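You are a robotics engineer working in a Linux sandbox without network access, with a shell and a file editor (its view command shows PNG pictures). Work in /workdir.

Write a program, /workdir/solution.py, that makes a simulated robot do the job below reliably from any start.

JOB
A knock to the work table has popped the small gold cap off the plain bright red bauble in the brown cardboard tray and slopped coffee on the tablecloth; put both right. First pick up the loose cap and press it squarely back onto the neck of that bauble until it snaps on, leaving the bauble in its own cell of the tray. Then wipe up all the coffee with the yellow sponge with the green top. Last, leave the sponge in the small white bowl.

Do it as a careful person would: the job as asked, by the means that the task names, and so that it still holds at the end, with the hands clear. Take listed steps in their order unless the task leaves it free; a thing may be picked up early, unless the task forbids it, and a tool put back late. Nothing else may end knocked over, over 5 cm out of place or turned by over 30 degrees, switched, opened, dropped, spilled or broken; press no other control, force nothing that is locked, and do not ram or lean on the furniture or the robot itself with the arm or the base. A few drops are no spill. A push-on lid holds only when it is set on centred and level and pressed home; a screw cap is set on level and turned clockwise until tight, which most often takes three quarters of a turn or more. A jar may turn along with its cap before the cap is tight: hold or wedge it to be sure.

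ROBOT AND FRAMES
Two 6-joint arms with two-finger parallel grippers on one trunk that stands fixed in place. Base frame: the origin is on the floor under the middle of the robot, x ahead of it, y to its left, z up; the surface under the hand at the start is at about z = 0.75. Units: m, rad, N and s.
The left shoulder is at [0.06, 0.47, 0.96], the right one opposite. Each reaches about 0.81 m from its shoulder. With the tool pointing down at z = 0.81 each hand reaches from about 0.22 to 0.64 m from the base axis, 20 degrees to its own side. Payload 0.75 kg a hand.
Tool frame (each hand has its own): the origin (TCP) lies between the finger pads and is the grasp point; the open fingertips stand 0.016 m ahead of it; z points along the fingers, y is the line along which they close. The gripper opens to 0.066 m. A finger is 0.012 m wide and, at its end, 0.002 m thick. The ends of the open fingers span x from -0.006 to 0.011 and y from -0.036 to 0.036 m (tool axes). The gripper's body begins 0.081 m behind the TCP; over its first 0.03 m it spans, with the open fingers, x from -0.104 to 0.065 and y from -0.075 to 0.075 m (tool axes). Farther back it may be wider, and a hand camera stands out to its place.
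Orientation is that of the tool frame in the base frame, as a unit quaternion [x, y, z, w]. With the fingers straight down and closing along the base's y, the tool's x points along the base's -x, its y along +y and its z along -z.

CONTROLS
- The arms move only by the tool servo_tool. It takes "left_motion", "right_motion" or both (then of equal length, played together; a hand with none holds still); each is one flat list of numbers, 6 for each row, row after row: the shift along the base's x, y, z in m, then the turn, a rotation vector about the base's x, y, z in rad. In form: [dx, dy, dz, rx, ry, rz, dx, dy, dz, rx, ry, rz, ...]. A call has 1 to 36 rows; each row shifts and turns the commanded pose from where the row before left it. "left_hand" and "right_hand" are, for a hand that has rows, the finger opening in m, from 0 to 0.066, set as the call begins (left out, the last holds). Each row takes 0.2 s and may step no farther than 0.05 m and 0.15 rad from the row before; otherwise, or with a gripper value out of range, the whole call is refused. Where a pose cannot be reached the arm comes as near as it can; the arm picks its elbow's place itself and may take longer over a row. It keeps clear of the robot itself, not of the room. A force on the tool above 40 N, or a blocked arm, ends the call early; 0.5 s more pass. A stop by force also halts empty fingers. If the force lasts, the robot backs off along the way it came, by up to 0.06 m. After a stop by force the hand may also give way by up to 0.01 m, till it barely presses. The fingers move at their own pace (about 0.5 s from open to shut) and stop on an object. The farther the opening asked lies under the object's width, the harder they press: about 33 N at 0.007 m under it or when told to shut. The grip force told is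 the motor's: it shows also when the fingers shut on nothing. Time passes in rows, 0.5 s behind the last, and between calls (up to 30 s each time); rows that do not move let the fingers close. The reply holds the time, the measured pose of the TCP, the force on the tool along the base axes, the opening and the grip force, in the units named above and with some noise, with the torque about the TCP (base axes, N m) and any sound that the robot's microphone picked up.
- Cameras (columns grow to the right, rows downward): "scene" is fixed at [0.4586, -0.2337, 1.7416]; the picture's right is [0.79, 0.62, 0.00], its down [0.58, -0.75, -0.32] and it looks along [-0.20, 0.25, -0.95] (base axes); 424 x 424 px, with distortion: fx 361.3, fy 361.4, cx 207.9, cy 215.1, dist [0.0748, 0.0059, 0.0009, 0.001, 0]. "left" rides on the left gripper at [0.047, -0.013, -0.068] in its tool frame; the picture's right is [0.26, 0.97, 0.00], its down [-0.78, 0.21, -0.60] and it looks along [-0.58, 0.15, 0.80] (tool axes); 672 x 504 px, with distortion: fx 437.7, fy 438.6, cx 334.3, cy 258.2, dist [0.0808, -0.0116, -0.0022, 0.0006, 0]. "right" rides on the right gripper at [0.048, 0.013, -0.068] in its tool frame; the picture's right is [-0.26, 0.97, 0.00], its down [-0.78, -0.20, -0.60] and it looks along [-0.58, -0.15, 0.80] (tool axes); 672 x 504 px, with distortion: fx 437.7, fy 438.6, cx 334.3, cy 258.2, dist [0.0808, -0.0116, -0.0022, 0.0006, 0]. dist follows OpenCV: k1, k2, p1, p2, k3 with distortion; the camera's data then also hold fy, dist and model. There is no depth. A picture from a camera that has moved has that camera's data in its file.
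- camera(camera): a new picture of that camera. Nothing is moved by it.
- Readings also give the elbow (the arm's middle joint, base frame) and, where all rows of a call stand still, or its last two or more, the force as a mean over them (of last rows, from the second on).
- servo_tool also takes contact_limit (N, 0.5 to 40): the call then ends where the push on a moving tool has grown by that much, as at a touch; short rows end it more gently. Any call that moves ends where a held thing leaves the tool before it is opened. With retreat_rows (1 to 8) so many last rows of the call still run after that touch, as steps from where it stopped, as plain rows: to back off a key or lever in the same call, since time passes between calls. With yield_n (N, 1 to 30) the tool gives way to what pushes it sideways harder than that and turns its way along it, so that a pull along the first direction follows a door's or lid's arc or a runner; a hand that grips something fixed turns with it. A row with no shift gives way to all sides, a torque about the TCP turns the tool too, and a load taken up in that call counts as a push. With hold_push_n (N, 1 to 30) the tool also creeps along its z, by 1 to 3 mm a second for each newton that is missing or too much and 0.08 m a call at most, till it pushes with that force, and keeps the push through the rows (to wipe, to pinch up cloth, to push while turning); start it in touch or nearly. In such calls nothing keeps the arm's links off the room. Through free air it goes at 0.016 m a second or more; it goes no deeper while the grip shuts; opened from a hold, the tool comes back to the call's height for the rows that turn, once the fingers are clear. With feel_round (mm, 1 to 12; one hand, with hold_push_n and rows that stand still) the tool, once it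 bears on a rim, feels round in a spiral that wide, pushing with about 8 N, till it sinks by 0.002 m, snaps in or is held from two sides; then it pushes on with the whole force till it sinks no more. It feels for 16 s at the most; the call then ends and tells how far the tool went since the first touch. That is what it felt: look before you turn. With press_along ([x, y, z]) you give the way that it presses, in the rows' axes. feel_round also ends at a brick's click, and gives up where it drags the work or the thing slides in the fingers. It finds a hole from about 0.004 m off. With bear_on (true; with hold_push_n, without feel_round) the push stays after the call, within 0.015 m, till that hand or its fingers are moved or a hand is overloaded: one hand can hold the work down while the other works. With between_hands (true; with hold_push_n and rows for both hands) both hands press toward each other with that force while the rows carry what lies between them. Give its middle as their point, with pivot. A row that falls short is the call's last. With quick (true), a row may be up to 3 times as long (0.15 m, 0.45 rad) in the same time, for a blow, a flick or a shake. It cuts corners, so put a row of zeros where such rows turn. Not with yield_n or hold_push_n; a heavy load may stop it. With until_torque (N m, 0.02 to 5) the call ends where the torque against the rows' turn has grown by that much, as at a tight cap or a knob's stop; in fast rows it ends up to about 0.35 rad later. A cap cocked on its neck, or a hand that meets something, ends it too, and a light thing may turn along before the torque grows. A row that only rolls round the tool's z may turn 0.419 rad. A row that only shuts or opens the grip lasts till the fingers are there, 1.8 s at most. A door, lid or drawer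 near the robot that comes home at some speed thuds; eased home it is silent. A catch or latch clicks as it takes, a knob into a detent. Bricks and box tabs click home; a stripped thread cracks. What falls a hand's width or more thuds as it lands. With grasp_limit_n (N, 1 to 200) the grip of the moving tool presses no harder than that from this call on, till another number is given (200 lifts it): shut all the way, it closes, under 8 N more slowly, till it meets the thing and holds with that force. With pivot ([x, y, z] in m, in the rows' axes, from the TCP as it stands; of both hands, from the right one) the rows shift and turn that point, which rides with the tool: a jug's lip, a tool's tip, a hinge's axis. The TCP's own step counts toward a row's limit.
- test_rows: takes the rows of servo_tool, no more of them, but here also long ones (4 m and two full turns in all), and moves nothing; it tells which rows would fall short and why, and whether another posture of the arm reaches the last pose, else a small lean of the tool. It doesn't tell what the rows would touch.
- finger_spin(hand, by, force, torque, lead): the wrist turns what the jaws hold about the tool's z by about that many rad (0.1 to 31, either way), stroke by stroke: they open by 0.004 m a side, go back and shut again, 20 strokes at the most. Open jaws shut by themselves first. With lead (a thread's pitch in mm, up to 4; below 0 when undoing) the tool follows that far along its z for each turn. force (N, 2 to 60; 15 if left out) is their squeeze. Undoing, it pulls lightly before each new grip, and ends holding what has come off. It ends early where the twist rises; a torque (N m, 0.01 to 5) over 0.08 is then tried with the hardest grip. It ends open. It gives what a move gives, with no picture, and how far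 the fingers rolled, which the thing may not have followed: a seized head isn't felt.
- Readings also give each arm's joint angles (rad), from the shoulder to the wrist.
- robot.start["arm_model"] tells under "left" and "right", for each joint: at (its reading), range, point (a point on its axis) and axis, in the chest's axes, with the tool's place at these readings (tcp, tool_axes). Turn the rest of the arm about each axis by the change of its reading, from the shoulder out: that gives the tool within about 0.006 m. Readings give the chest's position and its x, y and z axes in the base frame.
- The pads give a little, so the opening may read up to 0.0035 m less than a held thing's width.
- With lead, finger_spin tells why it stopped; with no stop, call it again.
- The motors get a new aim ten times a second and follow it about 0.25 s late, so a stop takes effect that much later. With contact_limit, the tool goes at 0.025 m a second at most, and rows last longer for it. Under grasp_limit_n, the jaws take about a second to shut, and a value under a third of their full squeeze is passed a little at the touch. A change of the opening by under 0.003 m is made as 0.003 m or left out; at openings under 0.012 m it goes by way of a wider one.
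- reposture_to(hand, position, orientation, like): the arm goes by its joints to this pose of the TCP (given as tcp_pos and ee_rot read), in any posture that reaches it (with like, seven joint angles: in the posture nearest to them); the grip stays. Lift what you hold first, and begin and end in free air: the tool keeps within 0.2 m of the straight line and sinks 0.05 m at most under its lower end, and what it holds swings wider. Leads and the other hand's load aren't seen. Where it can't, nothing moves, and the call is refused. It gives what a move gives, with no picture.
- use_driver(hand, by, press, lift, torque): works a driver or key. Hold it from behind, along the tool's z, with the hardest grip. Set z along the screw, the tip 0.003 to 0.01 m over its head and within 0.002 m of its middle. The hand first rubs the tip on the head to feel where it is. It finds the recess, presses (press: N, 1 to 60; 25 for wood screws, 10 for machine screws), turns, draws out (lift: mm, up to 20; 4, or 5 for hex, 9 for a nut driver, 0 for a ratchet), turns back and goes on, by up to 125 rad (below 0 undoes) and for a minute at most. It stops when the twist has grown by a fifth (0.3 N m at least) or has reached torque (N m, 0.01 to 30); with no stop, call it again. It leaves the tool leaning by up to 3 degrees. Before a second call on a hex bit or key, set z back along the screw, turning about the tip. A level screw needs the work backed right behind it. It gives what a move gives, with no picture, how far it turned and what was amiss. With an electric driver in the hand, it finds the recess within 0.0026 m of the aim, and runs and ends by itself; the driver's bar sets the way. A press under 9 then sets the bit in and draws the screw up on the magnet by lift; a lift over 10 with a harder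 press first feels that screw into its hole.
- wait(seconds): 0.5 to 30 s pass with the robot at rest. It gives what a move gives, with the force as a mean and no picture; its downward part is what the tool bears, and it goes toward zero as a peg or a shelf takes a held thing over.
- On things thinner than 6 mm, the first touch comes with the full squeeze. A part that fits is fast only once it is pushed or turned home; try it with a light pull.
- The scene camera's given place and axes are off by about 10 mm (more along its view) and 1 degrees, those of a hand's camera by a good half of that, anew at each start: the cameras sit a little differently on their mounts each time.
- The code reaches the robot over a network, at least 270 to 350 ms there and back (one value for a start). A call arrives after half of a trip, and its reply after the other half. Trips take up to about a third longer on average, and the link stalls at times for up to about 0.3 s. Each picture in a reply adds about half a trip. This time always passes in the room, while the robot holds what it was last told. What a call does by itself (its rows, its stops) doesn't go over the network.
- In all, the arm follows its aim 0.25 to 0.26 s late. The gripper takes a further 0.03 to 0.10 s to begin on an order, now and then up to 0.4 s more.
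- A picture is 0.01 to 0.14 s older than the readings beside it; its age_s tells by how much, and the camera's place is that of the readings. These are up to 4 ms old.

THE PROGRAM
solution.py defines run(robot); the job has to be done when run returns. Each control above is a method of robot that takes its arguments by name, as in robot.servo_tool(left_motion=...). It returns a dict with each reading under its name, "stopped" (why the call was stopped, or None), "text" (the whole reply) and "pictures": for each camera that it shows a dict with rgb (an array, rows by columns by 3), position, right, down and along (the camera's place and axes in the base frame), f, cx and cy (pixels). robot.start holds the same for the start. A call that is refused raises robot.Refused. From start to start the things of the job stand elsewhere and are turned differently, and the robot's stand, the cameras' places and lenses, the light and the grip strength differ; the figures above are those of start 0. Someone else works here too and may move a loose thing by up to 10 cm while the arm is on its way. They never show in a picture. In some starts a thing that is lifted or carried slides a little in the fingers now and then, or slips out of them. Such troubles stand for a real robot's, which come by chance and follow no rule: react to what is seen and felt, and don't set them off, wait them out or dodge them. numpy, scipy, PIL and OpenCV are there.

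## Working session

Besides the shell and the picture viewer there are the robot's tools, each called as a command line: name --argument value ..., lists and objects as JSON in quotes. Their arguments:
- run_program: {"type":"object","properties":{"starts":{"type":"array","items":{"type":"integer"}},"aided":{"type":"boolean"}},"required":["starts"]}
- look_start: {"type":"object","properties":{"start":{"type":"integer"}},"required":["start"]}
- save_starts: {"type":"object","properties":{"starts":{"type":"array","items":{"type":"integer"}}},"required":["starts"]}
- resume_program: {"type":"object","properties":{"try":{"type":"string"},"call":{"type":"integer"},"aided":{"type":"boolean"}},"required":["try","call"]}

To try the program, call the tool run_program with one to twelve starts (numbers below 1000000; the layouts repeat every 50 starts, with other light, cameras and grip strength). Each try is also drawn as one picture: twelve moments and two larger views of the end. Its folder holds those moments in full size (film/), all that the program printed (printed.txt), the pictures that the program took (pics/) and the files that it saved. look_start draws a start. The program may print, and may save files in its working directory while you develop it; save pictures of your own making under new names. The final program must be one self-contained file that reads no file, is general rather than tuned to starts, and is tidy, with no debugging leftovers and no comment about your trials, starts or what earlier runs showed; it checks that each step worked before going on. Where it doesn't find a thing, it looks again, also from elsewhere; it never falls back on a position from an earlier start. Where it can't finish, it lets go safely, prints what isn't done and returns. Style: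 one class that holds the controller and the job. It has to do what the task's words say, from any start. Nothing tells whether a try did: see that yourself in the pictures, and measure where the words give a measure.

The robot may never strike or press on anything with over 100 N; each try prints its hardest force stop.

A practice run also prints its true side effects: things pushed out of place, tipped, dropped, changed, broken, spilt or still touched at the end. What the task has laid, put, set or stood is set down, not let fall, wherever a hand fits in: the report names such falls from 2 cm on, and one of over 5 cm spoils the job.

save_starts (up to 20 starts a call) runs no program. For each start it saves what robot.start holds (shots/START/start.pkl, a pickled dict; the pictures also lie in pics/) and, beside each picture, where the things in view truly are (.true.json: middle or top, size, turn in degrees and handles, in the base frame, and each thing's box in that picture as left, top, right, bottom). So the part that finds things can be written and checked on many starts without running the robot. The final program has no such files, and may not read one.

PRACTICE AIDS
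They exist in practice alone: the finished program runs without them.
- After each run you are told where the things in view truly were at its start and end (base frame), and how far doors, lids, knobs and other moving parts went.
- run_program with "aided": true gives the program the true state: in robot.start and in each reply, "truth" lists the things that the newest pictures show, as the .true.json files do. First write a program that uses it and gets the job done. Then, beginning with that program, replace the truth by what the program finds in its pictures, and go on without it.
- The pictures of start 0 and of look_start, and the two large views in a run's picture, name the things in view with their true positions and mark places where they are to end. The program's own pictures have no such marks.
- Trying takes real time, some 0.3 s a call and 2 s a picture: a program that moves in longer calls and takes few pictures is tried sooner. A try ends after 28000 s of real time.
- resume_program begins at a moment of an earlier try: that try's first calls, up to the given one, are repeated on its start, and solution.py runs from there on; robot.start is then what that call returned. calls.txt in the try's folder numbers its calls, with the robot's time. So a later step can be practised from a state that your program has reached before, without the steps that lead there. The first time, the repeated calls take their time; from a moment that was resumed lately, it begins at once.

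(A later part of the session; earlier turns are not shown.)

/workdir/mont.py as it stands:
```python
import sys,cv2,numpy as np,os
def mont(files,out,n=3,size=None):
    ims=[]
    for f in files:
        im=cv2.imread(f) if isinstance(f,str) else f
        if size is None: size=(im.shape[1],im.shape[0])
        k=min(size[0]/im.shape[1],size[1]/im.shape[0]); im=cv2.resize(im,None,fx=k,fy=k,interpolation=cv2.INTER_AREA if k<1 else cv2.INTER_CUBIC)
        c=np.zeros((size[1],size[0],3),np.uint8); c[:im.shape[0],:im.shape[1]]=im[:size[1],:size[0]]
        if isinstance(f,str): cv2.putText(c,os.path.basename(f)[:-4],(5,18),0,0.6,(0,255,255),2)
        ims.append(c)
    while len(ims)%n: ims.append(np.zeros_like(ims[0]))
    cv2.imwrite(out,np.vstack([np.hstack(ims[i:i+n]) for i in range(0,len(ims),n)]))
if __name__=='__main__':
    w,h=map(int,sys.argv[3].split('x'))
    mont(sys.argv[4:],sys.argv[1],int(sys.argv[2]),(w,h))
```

View /workdir/tmp/a.png

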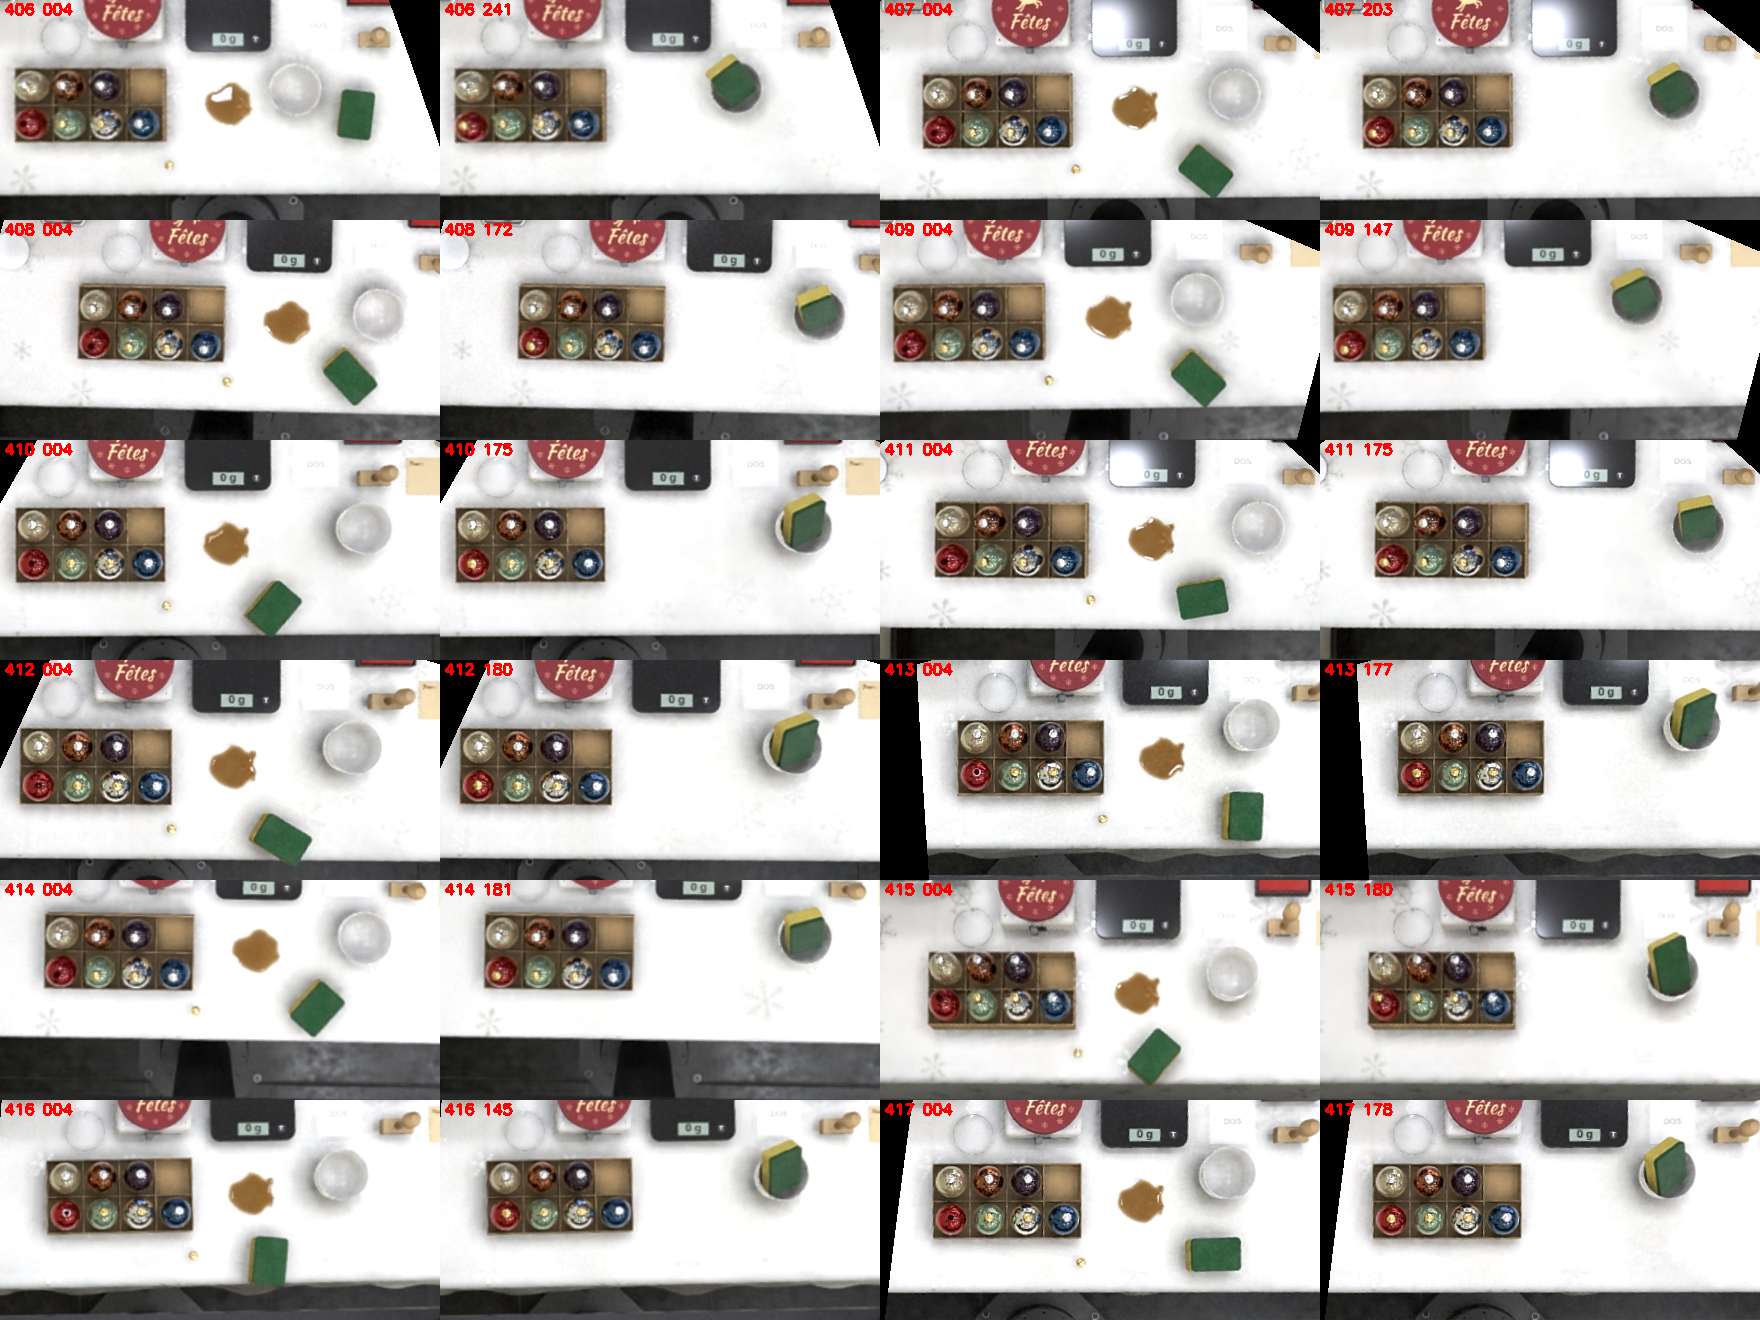

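View /workdir/tmp/b.png

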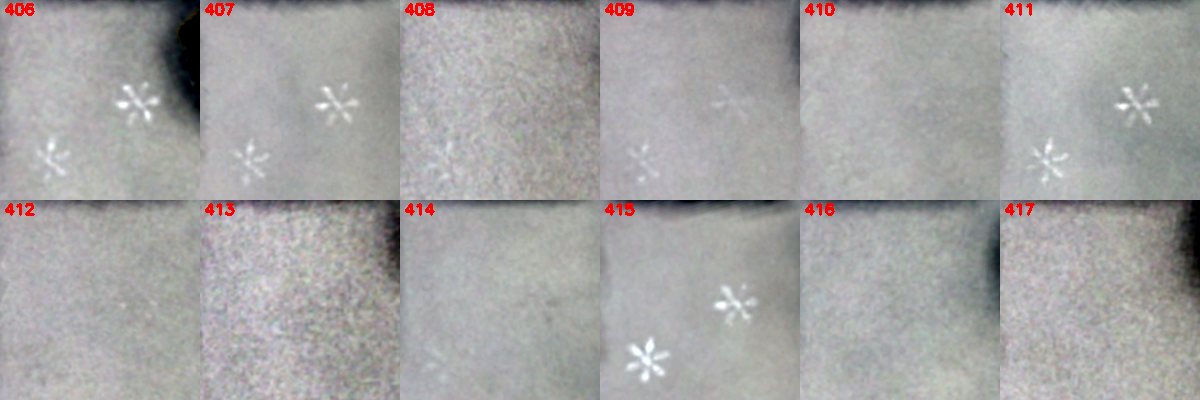

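View /workdir/runs/118_start406/film.png

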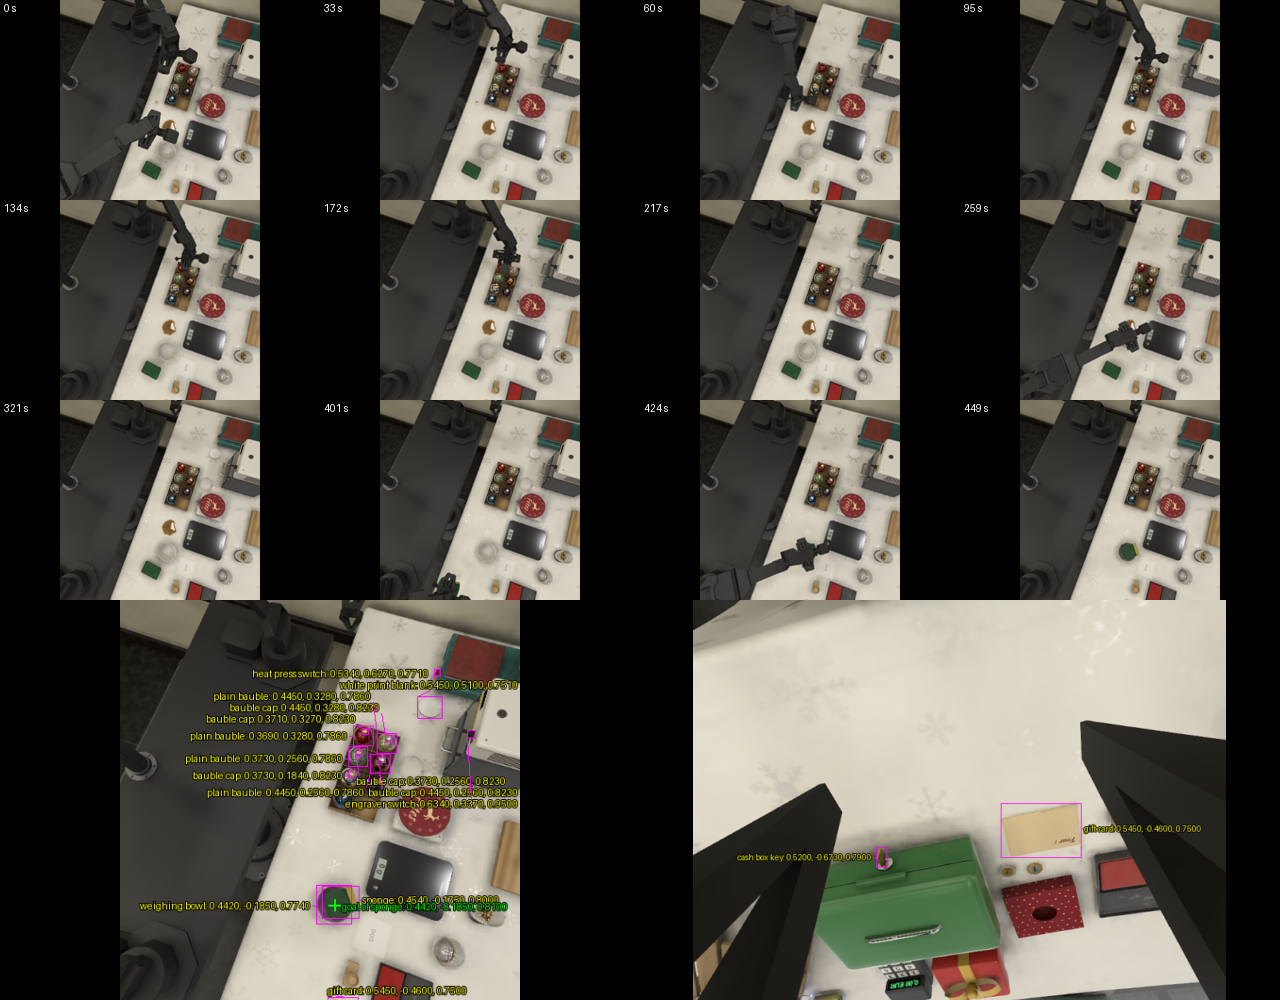

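```bash
cd /workdir; cat src/50_sponge.py; ls runs/118_start406/pics | grep png | tr '\n' ' '; echo; cat runs/118_start406/calls.txt | sed -n 85,205p | tr '\n' ';'
```

```text
    # ----------------------------------------------- the coffee and the sponge

    def wipe_up(self):
        """Wipe till the scene camera shows no stain; the bowl is measured first, while the hand can still see."""
        hand = "right"
        self.free_hand("left")
        coffee = self.locate(hand, self.spot_coffee, "coffee", back=0.025)[1]
        fix, view = self.arms[hand].fix, self.survey()
        shift = self.scene_shift(self.spot_coffee(view), coffee.centre)
        home = [bowl.centre + shift for bowl in self.spot_bowl(view)]
        self.find_bowl(hand)
        spill, wiped = coffee.points, False
        for _ in range(9):
            view = self.survey()
            self.follow_bowl(view)
            if self.gaps(self.bowl.centre, spill) < BOWL_LEEWAY:
                self.set_bowl_aside(hand, spill, home[0] if home else self.bowl.centre)
                continue
            spill = np.vstack([spill] + [patch.points + shift for patch in self.spot_coffee(view)
                                         if self.gaps(patch.centre + shift, spill) < 0.01])
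            stains = [stain.points + shift for stain in self.spot_stains(view, spill - shift)]
            if wiped and not stains:
                return
            self.take_sponge(hand)
            self.arms[hand].fix = fix
            self.wipe(hand, np.vstack(stains) if wiped else spill, spill, shift)
            wiped = self.has_sponge(hand)
        raise RuntimeError("stains remain")

    def stow_sponge(self):
        hand = "right"
        for _ in range(5):
            if self.bowl is None:
                self.find_bowl(hand)
            self.take_sponge(hand)
            seat = self.carry_to_bowl(hand)
            if seat is None:
                self.bowl = None
            elif self.has_sponge(hand):
                self.put_sponge(hand, *seat)
                if self.tuck_in(hand) and self.bowl_is_filled():
                    return
        raise RuntimeError("it would not stay there")

    def scene_shift(self, patches, place):
        """How far a place that a hand has found lies from where the scene camera shows it."""
        shifts = [place - patch.centre for patch in patches if np.linalg.norm(place - patch.centre) < 0.07]
        return shifts[0] if shifts else NOWHERE

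    def free_hand(self, hand):
        """Set down whatever a hand holds; gives its place, or None."""
        place = None
        if self.arms[hand].laden and self.now[hand + "_grip_force"] > 3:
            place = self.set_down(hand, self.pose(hand)[0])
        self.let_go(hand)
        return place

    def take_sponge(self, hand):
        """Grip the sponge across its width, low down, so that its underside stays flat."""
        arm = self.arms[hand]
        if arm.laden and self.has_sponge(hand):
            return
        guess = self.free_hand(hand)
        for _ in range(5):
            view, patch = self.locate(hand, self.spot_sponge, "sponge", guess)
            guess, self.is_top, self.sponge_handled = patch.centre, patch.colour, True
            sponge = self.find_sponge(view, patch)
            if self.lies_level(sponge) and self.straddle(hand, sponge):
                place = self.pose(hand)[0]
                self.grip(hand, SQUEEZE, 200)
                self.grip(hand, SQUEEZE)
                arm.laden = True
                self.move(hand, place + 0.04 * UP, step=0.012)
                if self.has_sponge(hand):
                    table = self.table
                    near = np.linalg.norm(table.points - place, axis=-1) < 0.1
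                    table.cloth |= self.widened(table, self.is_top(table.red, table.green, table.blue) & near, 0.012)
                    return
                self.move(hand, place + 0.008 * UP, step=0.012)
                self.leave_sponge(hand, sponge.centre[2])
        raise RuntimeError("the sponge could not be picked up")

    def leave_sponge(self, hand, height):
        """Open and rise above the sponge's top; if it comes along on a finger, strip it off with the other one."""
        place, axes = self.pose(hand)
        top = np.r_[place[:2], height]
        for attempt in range(8):
            self.let_go(hand)
            self.move(hand, top + 0.024 * UP, axes, 0.006, learn=False)
            if not self.clings(self.look(hand), top):
                return
            self.move(hand, top + 0.005 * UP, axes, 0.006, learn=False)
            self.grip(hand, 0.042)
            self.move(hand, top - (0.004 + 0.002 * attempt) * UP, axes, 0.006, learn=False)
        raise RuntimeError("the sponge clings to the fingers")

    def clings(self, view, top):
        """Whether the sponge shows at an open fingertip, and not just far below it."""
        tips = view.tcp + (TIP + np.outer([-1, 1], [0, OPEN / 2 - 0.0015, 0]) - [0, 0, 0.002]) @ view.tool.T
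        if self.sample(self.is_sponge(*self.colours(view, 2)) * 1.0, self.pixels(view, tips)).max() < 0.5:
            return False
        sponge = self.find_sponge(view, SimpleNamespace(centre=top, way=-view.tool[:, 0]))
        return sponge is None or np.min((tips - sponge.centre) @ sponge.up) < 0.01

    def across_sponge(self, sponge, ahead):
        """The tool's axes for fingers that point at the sponge's top and close across its width."""
        return self.swing(UP, sponge.up) @ self.facing(sponge.way * np.sign(sponge.way @ ahead))

    def straddle(self, hand, sponge):
        """Ease the open fingers down the sponge's sides; it barely fits, so a finger that dents it starts again."""
        axes = self.across_sponge(sponge, self.outreach(hand, sponge.centre))
        self.settle(hand, sponge.centre + 0.04 * sponge.up, axes, 0.003, 3)
        aside = 0.0
        for _ in range(6):
            for rise in (0.012, 0.004):
                sponge = self.find_sponge(self.look(hand), sponge)
                if not self.lies_level(sponge):
                    return False
                axes = self.across_sponge(sponge, -axes[:, 0])
                middle = sponge.centre + aside * axes[:, 1]
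                for _ in range(6):
                    self.move(hand, middle + rise * sponge.up, axes)
                    if abs((self.pose(hand)[0] - middle) @ axes[:, 1]) < 0.1 * rise:
                        break
            for depth, step in ((0.008, 0.003), (SPONGE[2] - SPONGE_HOLD, 0.005)):
                self.move(hand, middle - depth * sponge.up, axes, step, learn=False)
                dented = self.dents(self.look(hand), middle) > 0.0007
                if dented.any():
                    break
            else:
                return True
            aside += 0.0005 * (dented @ [-1, 1])
            self.leave_sponge(hand, middle[2])
        return False

    def has_sponge(self, hand):
        """Whether the top, and no side, shows before and behind the fingers, as when it is held flat."""
        view = self.look(hand)
        colours, hidden = self.colours(view, 2), self.finger_mask(view)

        def share(mask, xs, ys):
            points = [(TIP[0] + x, y, TIP[2] + SPONGE_HOLD - SPONGE[2]) for x in xs for y in ys]
            return self.sample(mask * 1.0, self.pixels(view, view.tcp + np.array(points) @ view.tool.T)).mean()

        sheen = self.is_top(0.88 * colours[0], *colours[1:])
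        top, between = self.is_top(*colours) | sheen, np.linspace(-0.02, 0.02, 21)
        ends = [share(top, end * np.array([0.012, 0.02, 0.028]), (-0.01, 0, 0.01)) for end in (-1, 1)]
        sides = share(self.is_sponge(*colours) & ~top & ~hidden, between, between)
        return min(ends) > 0.7 and sides < 0.02

    @staticmethod
    def gaps(places, points):
        """The level distance from each place to the nearest of some points."""
        return cKDTree(np.reshape(points, (-1, 3))[:, :2]).query(places[..., :2])[0]

    @staticmethod
    def filled_in(stops, step):
        """The straight ways from stop to stop, as places that lie at most a step apart."""
        return np.vstack([np.linspace(start, goal, 2 + int(np.linalg.norm(goal - start) / step))[1:]
                          for start, goal in zip(stops, stops[1:])])

    def strokes(self, hand, wet, spill, shift):
        """The way to face and a round of places, so that the sponge covers what is wet and touches nothing."""
        table = self.table
        places = table.points + shift
        bare = binary_closing(table.cloth | (self.gaps(places, spill) < 0.016), np.ones((5, 5)))
        free = np.uint8(~self.widened(table, ~bare | (self.gaps(places, self.bowl.centre) < BOWL_RADIUS), 0.007))
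        within_reach = np.linalg.norm(self.outreach(hand, places), axis=-1) < REACH
        cells = (np.indices((61, 61, 1)).transpose(1, 2, 3, 0)[:, :, 0] - [30, 30, 0]) * table.step
        middle, plans = wet.mean(0), []
        for angle in np.radians([0, 15, -15, 30, -30, 45, -45, 60, -60, 75, -75, 90]):
            frame = self.turn(angle * UP) @ self.facing(self.outreach(hand, middle)) @ DOWNWARD
            footprint = np.uint8(np.all(np.abs(cells @ frame) <= np.array(SPONGE) / 2, axis=-1))
            allowed = places[(cv2.erode(free, footprint) > 0) & within_reach]
            if not len(allowed):
                continue
            low, high = (wet @ frame).min(0) - [0, 0.004, 0], (wet @ frame).max(0) + [0, 0.004, 0]
            near, far = sorted((min(low[0] + 0.028, high[0]), max(high[0] - 0.028, low[0])))
            corners = [(near, low[1]), (near, high[1]), (far, high[1]), (far, low[1]), (near, low[1])]
            wanted = self.filled_in(np.c_[corners, [TABLE_Z] * 5] @ frame.T, 0.009)
            misses, nearest = cKDTree(allowed).query(wanted)
            lap = allowed[nearest]
            if np.linalg.norm(lap - np.roll(lap, 1, 0), axis=1).max() < 0.025:
                offsets = np.abs((wet[:, None] - lap) @ frame) - np.array(SPONGE) / 2
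                missed = np.maximum(offsets[..., :2].max(2).min(1) + 0.008, 0)
                plans.append((misses.mean() + 3 * missed.max() + 0.003 * abs(angle), frame[:, 0], lap))
        if not plans:
            raise RuntimeError("there is no room to wipe")
        return min(plans, key=lambda plan: plan[0])[1:]

    def wipe(self, hand, wet, spill, shift):
        """Rub round over the wet places, twice one way and twice the other."""
        way, places = self.strokes(hand, wet, spill, shift)
        axes, places = self.facing(way), places + (SPONGE_HOLD - 0.004) * UP
        self.travel(hand, places[0] + 0.03 * UP, axes)
        self.move(hand, places[0] + 0.012 * UP, axes)
        for lap in (places, places, places[::-1], places[::-1]):
            stops = self.filled_in([self.pose(hand)[0], *lap, lap[0]], 0.012)
            if not self.follow(hand, [(stop, axes) for stop in stops], learn=False, rest=False):
                break
        self.move(hand, self.pose(hand)[0] + 0.04 * UP, step=0.012)

    # ------------------------------------------------------------- the bowl

    def find_bowl(self, hand, guess=None):
        """Measure the bowl from the very posture in which the sponge will be left, for the readings change with it."""
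        self.free_hand(hand)
        for _ in range(5):
            guess = self.locate(hand, self.spot_bowl, "bowl", guess, 0.015)[1].centre
            self.bowl = SimpleNamespace(centre=guess, fix=self.arms[hand].fix, measured=True)
            for _ in range(2):
                self.hover_over_bowl(hand)
                rim = self.find_rim(self.look(hand), self.bowl.centre)
                self.bowl.centre = rim.centre
            if rim.score > 1.15:
                break
        self.bowl.shift = self.scene_shift(self.spot_bowl(self.survey()), self.bowl.centre)

    def empty_bowls(self, view):
        """What looks like an empty bowl to the scene camera and is near enough to be the known one, moved or not."""
        return [bowl for bowl in self.spot_bowl(view)
                if self.gaps(bowl.centre + self.bowl.shift, self.bowl.centre) < 0.15]

    def follow_bowl(self, view):
        """Whether the scene camera shows the empty bowl; if it has been moved, its new place is noted."""
        places = [bowl.centre + self.bowl.shift for bowl in self.empty_bowls(view)]
        if places and self.gaps(self.bowl.centre, places) > 0.008:
            self.bowl.centre, self.bowl.measured = places[0], False
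        return bool(places)

    def set_bowl_aside(self, hand, spill, home):
        """Move a bowl that stands in the way of the wiping to a free place, the nearest to where it stood at first."""
        if self.arms[hand].laden or not self.bowl.measured:
            self.find_bowl(hand, self.bowl.centre)
        places = self.table.points + self.bowl.shift
        from_bowl, from_spill = self.gaps(places, self.bowl.centre), self.gaps(places, spill)
        room = self.clearance(self.table, self.table.cloth | (from_bowl < BOWL_RADIUS + 0.025) | (from_spill < 0.03))
        fits = (room > BOWL_RADIUS + 0.018) & (from_spill > BOWL_LEEWAY + 0.015)
        fits &= np.linalg.norm(self.outreach(hand, places), axis=-1) < REACH - 0.03
        if not fits.any():
            raise RuntimeError("there is no room for the bowl")
        self.shift_bowl(hand, places[fits][self.gaps(places[fits], home).argmin()])

    def shift_bowl(self, hand, goal):
        """Pinch the rim at one side, and carry the bowl just above the cloth."""
        self.arms[hand].fix = self.bowl.fix
        shift = (goal - self.bowl.centre) * [1, 1, 0]
        axes = self.facing(self.outreach(hand, self.bowl.centre + shift / 2))
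        hold = self.bowl.centre - (BOWL_RADIUS - 0.003) * axes[:, 1] - 0.010 * UP
        self.travel(hand, hold + 0.05 * UP, axes, **{hand + "_hand": 0.03})
        self.settle(hand, hold + 0.025 * UP, axes, 0.003, 3)
        self.move(hand, hold, axes, 0.008)
        self.grip(hand, 0, 15)
        for stop in (hold + 0.008 * UP, hold + shift + 0.008 * UP, hold + shift):
            self.move(hand, stop, axes, 0.012)
        self.grip(hand, 0.03)
        self.move(hand, hold + shift + 0.04 * UP, axes, 0.012)
        self.find_bowl(hand, self.bowl.centre + shift)

    def hover_over_bowl(self, hand):
        """Bring the fingertips above the place where they lay the sponge on the rim; gives that place."""
        self.arms[hand].fix = self.bowl.fix
        seat = self.bowl.centre + (SPONGE_HOLD + 0.001) * UP
        axes = self.facing(self.outreach(hand, seat))
        self.travel(hand, seat + 0.04 * UP, axes)
        self.settle(hand, seat + 0.014 * UP, axes, 0.0015, 4)
        return seat, axes

    def carry_to_bowl(self, hand):
        """Bring the sponge over the bowl, wherever that stands by now; None if no camera makes sure of it."""
        for _ in range(2):
            shows = self.follow_bowl(self.survey())
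            seat = self.hover_over_bowl(hand)
            if self.rim_beneath(self.look(hand), self.bowl.centre):
                return seat
        return seat if shows and self.bowl.measured else None

    def put_sponge(self, hand, seat, axes):
        """Lay the sponge on the rim, take it anew by the top of one end, and let that end sink into the bowl.

        It is too long to go in level, and the open fingers barely clear it: this way it slides out of them by itself.
        """
        outward = -axes[:, 0]
        self.move(hand, seat, axes, 0.005)
        self.grip(hand, OPEN)
        self.move(hand, seat - 0.024 * outward + 0.011 * UP, axes, 0.004)
        laid = SimpleNamespace(centre=self.bowl.centre + SPONGE[2] * UP, way=outward)
        seen = self.find_sponge(self.look(hand), laid)
        off = (seen.centre - laid.centre) * [1, 1, 0] if self.lies_level(seen) else NOWHERE
        self.grip(hand, 0.046)
        place = self.pose(hand)[0]
        goal = place + OVERHANG * outward - np.clip(off, -0.012, 0.012)
        self.move(hand, place + 0.008 * UP, axes, 0.005)
        self.settle(hand, goal + 0.008 * UP, axes, 0.002, 3, step=0.008)
        self.move(hand, goal + 0.001 * UP, axes, 0.005)
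        self.leave_sponge(hand, laid.centre[2])

    def tuck_in(self, hand):
        """Nudge a sponge that still rests on the rim till one end has sunk; False if it is not on the bowl."""
        for _ in range(5):
            view = self.look_down_at(hand, self.bowl.centre)
            patch = self.sponge_at(view, self.bowl.centre)
            sponge = patch and self.find_sponge(view, patch)
            if patch is None or (self.lies_level(sponge) and sponge.centre[2] < self.bowl.centre[2]):
                return False
            if sponge is None or sponge.up[2] < np.cos(0.5):
                return True
            self.nudge(hand, sponge)
        return not self.lies_level(sponge)

    def nudge(self, hand, sponge):
        """With shut fingers, push a level sponge farther off the middle, or press down the low end of a tilted one."""
        off = (sponge.centre - self.bowl.centre) * [1, 1, 0]
        way = sponge.way * np.sign(sponge.way @ (off + 0.08 * UP))
        if self.lies_level(sponge):
            end = sponge.centre - (SPONGE[0] / 2 + 0.005) * way - SPONGE[2] / 2 * UP
            start, goal = end - 0.012 * way, end + max(OVERHANG - off @ way, 0.004) * way
            stops = [start + 0.03 * UP, start, goal, start]
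        else:
            end = sponge.centre - 0.028 * way
            stops = [end + 0.02 * UP, end, end - 0.015 * UP + 0.004 * way, end]
        axes = self.facing(self.outreach(hand, end))
        self.settle(hand, stops[0], axes, 0.003, 3, **{hand + "_hand": 0.008})
        for stop in stops[1:] + stops[:1]:
            self.move(hand, stop, axes, 0.005)
        self.grip(hand, OPEN)

    def bowl_is_filled(self):
        """Whether the scene camera, too, shows the sponge at the bowl's place, and no empty bowl."""
        view = self.survey()
        return bool(self.sponge_at(view, self.bowl.centre - self.bowl.shift)) and all(
            bowl.score < 0.7 for bowl in self.empty_bowls(view))

    def sponge_at(self, view, rim):
        plan = self.plan(view, rim[2] + 0.012)
        patches = self.patches(plan, self.is_sponge(plan.red, plan.green, plan.blue), 0.0005, 0.004)
        return next((patch for patch in patches if np.linalg.norm((patch.centre - rim)[:2]) < 0.04), None)

    @staticmethod
    def lies_level(sponge):
        return sponge is not None and sponge.up[2] > np.cos(0.25)
000_left.png 000_right.png 000_scene.png 004_scene.png 006_left.png 009_scene.png 012_left.png 016_left.png 018_left.png 021_left.png 025_left.png 027_left.png 035_left.png 042_left.png 045_left.png 059_left.png 062_left.png 071_left.png 073_left.png 084_left.png 091_left.png 096_left.png 098_left.png 122_left.png 124_left.png 128_scene.png 130_right.png 133_scene.png 135_scene.png 137_right.png 141_right.png 144_right.png 146_right.png 149_right.png 153_right.png 157_right.png 159_scene.png 160_scene.png 174_right.png 178_right.png 181_right.png 184_scene.png 185_scene.png 187_scene.png 189_right.png 191_right.png 193_right.png 197_right.png 199_right.png 203_right.png 213_right.png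 215_scene.png 216_right.png 217_scene.png 223_right.png 224_right.png 229_right.png 236_right.png 238_right.png 241_scene.png 
85 174.8 s servo_tool;86 176.4 s servo_tool;87 178.1 s servo_tool;88 179.4 s servo_tool;89 180.6 s servo_tool;90 181.9 s servo_tool;91 183.1 s servo_tool;92 185.5 s servo_tool;93 187.2 s servo_tool;94 189.4 s servo_tool;95 191.5 s servo_tool;96 191.8 s camera;97 194.2 s servo_tool;98 194.6 s camera;99 196.9 s servo_tool;100 203.1 s servo_tool;101 203.5 s camera;102 209.9 s servo_tool;103 210.2 s camera;104 216.4 s servo_tool;105 216.7 s camera;106 219.3 s servo_tool;107 219.6 s camera;108 225.4 s servo_tool;109 225.8 s camera;110 229.8 s servo_tool;111 231.8 s servo_tool;112 232.2 s camera;113 234.8 s servo_tool;114 237.1 s servo_tool;115 237.4 s camera;116 241.3 s servo_tool;117 241.7 s camera;118 245.4 s servo_tool;119 245.7 s camera;120 249.5 s servo_tool;121 251.8 s servo_tool;122 254.0 s servo_tool;123 254.3 s camera;124 257.1 s servo_tool;125 259.1 s servo_tool;126 259.4 s camera;127 266.3 s servo_tool;128 266.6 s camera;129 268.1 s camera;130 275.9 s servo_tool;131 277.9 s servo_tool;132 280.6 s servo_tool;133 283.8 s servo_tool;134 285.9 s servo_tool;135 289.0 s servo_tool;136 291.0 s servo_tool;137 293.1 s servo_tool;138 295.8 s servo_tool;139 297.4 s servo_tool;140 300.6 s servo_tool;141 300.9 s camera;142 304.5 s servo_tool;143 306.6 s servo_tool;144 308.6 s servo_tool;145 309.0 s camera;146 311.8 s servo_tool;147 314.0 s servo_tool;148 314.4 s camera;149 320.8 s servo_tool;150 321.1 s camera;151 322.8 s camera;152 325.9 s servo_tool;153 326.3 s camera;154 331.3 s servo_tool;155 331.6 s camera;156 335.4 s servo_tool;157 335.7 s camera;158 338.2 s servo_tool;159 338.6 s camera;160 340.9 s servo_tool;161 343.5 s servo_tool;162 343.8 s camera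;163 346.6 s servo_tool;164 346.9 s camera;165 348.9 s servo_tool;166 350.4 s servo_tool;167 353.0 s servo_tool;168 353.3 s camera;169 360.1 s servo_tool;170 362.3 s servo_tool;171 369.6 s servo_tool;172 376.8 s servo_tool;173 384.1 s servo_tool;174 391.4 s servo_tool;175 394.2 s servo_tool;176 394.5 s camera;177 400.3 s servo_tool;178 400.6 s camera;179 401.8 s camera;180 402.3 s camera;181 407.6 s servo_tool;182 409.6 s servo_tool;183 411.7 s servo_tool;184 413.8 s servo_tool;185 415.8 s servo_tool;186 416.1 s camera;187 416.7 s camera;188 419.3 s servo_tool;189 420.9 s servo_tool;190 424.2 s servo_tool;191 424.5 s camera;192 426.8 s servo_tool;193 429.1 s servo_tool;194 431.8 s servo_tool;195 434.1 s servo_tool;196 436.2 s servo_tool;197 439.2 s servo_tool;198 439.5 s camera;199 442.3 s servo_tool;200 442.6 s camera;201 447.9 s servo_tool;202 448.2 s camera;
```

```bash
cd /workdir; cat crop.py; ls runs/118_start407/pics | grep png | tr '\n' ' '; echo; cat runs/118_start407/calls.txt | tr '\n' ';' | sed 's/servo_tool/S/g; s/camera/C/g'
```

```text
import sys,cv2,os,numpy as np
from mont import mont
# crop.py dir cols WxH x0,y0,x1,y1 names...
d=sys.argv[1]; w,h=map(int,sys.argv[3].split('x')); x0,y0,x1,y1=map(int,sys.argv[4].split(','))
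ims=[]
for n in sys.argv[5:]:
    im=cv2.imread(f'{d}/pics/{n}.png')[y0:y1,x0:x1]; k=min(w/im.shape[1],h/im.shape[0]); im=cv2.resize(im,None,fx=k,fy=k,interpolation=cv2.INTER_CUBIC)
    cv2.putText(im,n,(4,16),0,.55,(0,255,255),2); ims.append(im)
mont(ims,'tmp/a.png',int(sys.argv[2]),(w,h))
000_left.png 000_right.png 000_scene.png 004_scene.png 007_left.png 010_scene.png 013_left.png 017_left.png 019_left.png 022_left.png 026_left.png 028_left.png 036_left.png 045_left.png 048_left.png 060_left.png 062_left.png 073_left.png 079_left.png 081_left.png 104_left.png 106_left.png 110_scene.png 112_right.png 115_scene.png 117_scene.png 119_right.png 124_right.png 130_right.png 132_scene.png 133_scene.png 135_scene.png 137_right.png 139_right.png 141_right.png 148_right.png 152_right.png 153_right.png 155_right.png 160_right.png 162_right.png 166_right.png 177_right.png 179_scene.png 180_right.png 181_scene.png 184_right.png 185_right.png 189_right.png 198_right.png 200_right.png 203_scene.png 
1 5.2 s S;2 10.1 s S;3 10.5 s C;4 15.7 s S;5 16.1 s C;6 21.1 s S;7 21.5 s C;8 28.6 s S;9 29.0 s C;10 31.3 s S;11 35.7 s S;12 36.0 s C;13 39.2 s S;14 39.7 s C;15 42.4 s S;16 42.9 s C;17 45.3 s S;18 50.0 s S;19 50.4 s C;20 54.1 s S;21 54.5 s C;22 57.2 s S;23 59.4 s S;24 61.1 s S;25 63.6 s S;26 65.7 s S;27 66.0 s C;28 68.3 s S;29 70.4 s S;30 72.5 s S;31 75.0 s S;32 80.4 s S;33 83.1 s S;34 83.4 s C;35 86.7 s S;36 87.0 s C;37 90.1 s S;38 92.3 s S;39 94.4 s S;40 96.6 s S;41 98.7 s S;42 100.4 s S;43 102.9 s S;44 105.4 s S;45 105.8 s C;46 108.9 s S;47 109.3 s C;48 112.1 s S;49 114.2 s S;50 116.3 s S;51 118.0 s S;52 119.3 s S;53 120.6 s S;54 122.0 s S;55 123.3 s S;56 123.7 s C;57 126.2 s S;58 128.7 s S;59 134.2 s S;60 134.8 s C;61 137.2 s S;62 137.6 s C;63 140.7 s S;64 142.8 s S;65 145.0 s S;66 147.2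 s S;67 149.3 s S;68 151.4 s S;69 153.5 s S;70 155.6 s S;71 157.7 s S;72 159.4 s S;73 161.2 s S;74 162.5 s S;75 163.8 s S;76 165.1 s S;77 167.6 s S;78 169.2 s S;79 171.5 s S;80 173.6 s S;81 174.0 s C;82 176.4 s S;83 176.8 s C;84 179.3 s S;85 185.4 s S;86 185.8 s C;87 191.7 s S;88 192.0 s C;89 197.9 s S;90 198.3 s C;91 200.8 s S;92 201.2 s C;93 206.4 s S;94 206.9 s C;95 210.8 s S;96 212.9 s S;97 215.1 s S;98 215.6 s C;99 218.4 s S;100 220.5 s S;101 222.7 s S;102 224.8 s S;103 225.2 s C;104 231.1 s S;105 231.6 s C;106 233.1 s C;107 235.8 s S;108 236.2 s C;109 241.3 s S;110 241.7 s C;111 245.5 s S;112 245.9 s C;113 248.4 s S;114 248.8 s C;115 251.2 s S;116 253.3 s S;117 255.4 s S;118 257.5 s S;119 260.5 s S;120 260.9 s C;121 262.6 s S;122 265.7 s S;123 266.2 s C;124 266.8 s C;125 269.1 s S;126 269.6 s C;127 271.9 s S;128 274.0 s S;129 276.8 s S;130 277.2 s C;131 279.9 s S;132 280.3 s C;133 283.2 s S;134 284.7 s S;135 287.4 s S;136 287.8 s C;137 293.9 s S;138 296.0 s S;139 303.1 s S;140 310.4 s S;141 317.5 s S;142 324.6 s S;143 327.4 s S;144 327.8 s C;145 334.0 s S;146 334.4 s C;147 335.5 s C;148 336.1 s C;149 341.1 s S;150 343.3 s S;151 343.7 s C;152 344.3 s C;153 347.1 s S;154 349.0 s S;155 352.4 s S;156 352.8 s C;157 354.9 s S;158 357.2 s S;159 359.9 s S;160 362.0 s S;161 364.5 s S;162 366.2 s S;163 369.3 s S;164 369.7 s C;165 372.6 s S;166 373.0 s C;167 377.7 s S;168 378.2 s C;
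```

```bash
cd /workdir; python3 crop.py runs/118_start406 5 300x300 60,120,300,380 004_scene 009_scene 128_scene 133_scene 135_scene 159_scene 160_scene 184_scene 215_scene 241_scene; cp tmp/a.png tmp/c.png; python3 crop.py runs/118_start406 5 336x252 0,0,672,504 130_right 137_right 141_right 144_right 146_right 149_right 153_right 157_right 174_right 178_right 181_right 189_right 199_right 203_right 213_right; cp tmp/a.png tmp/d.png;  python3 crop.py runs/118_start406 6 300x225 0,0,672,504 027_left 035_left 042_left 045_left 059_left 062_left 071_left 073_left 084_left 091_left 096_left 098_left 122_left 124_left; cp tmp/a.png tmp/e.png; python3 crop.py runs/118_start407 6 300x225 0,0,672,504 036_left 045_left 048_left 060_left 062_left 073_left 079_left 081_left 104_left 106_left 137_right 139_right 141_right 148_right 152_right 153_right 155_right 160_right 162_right 166_right 177_right 185_right 198_right 200_right
```

```text
(no output)
```

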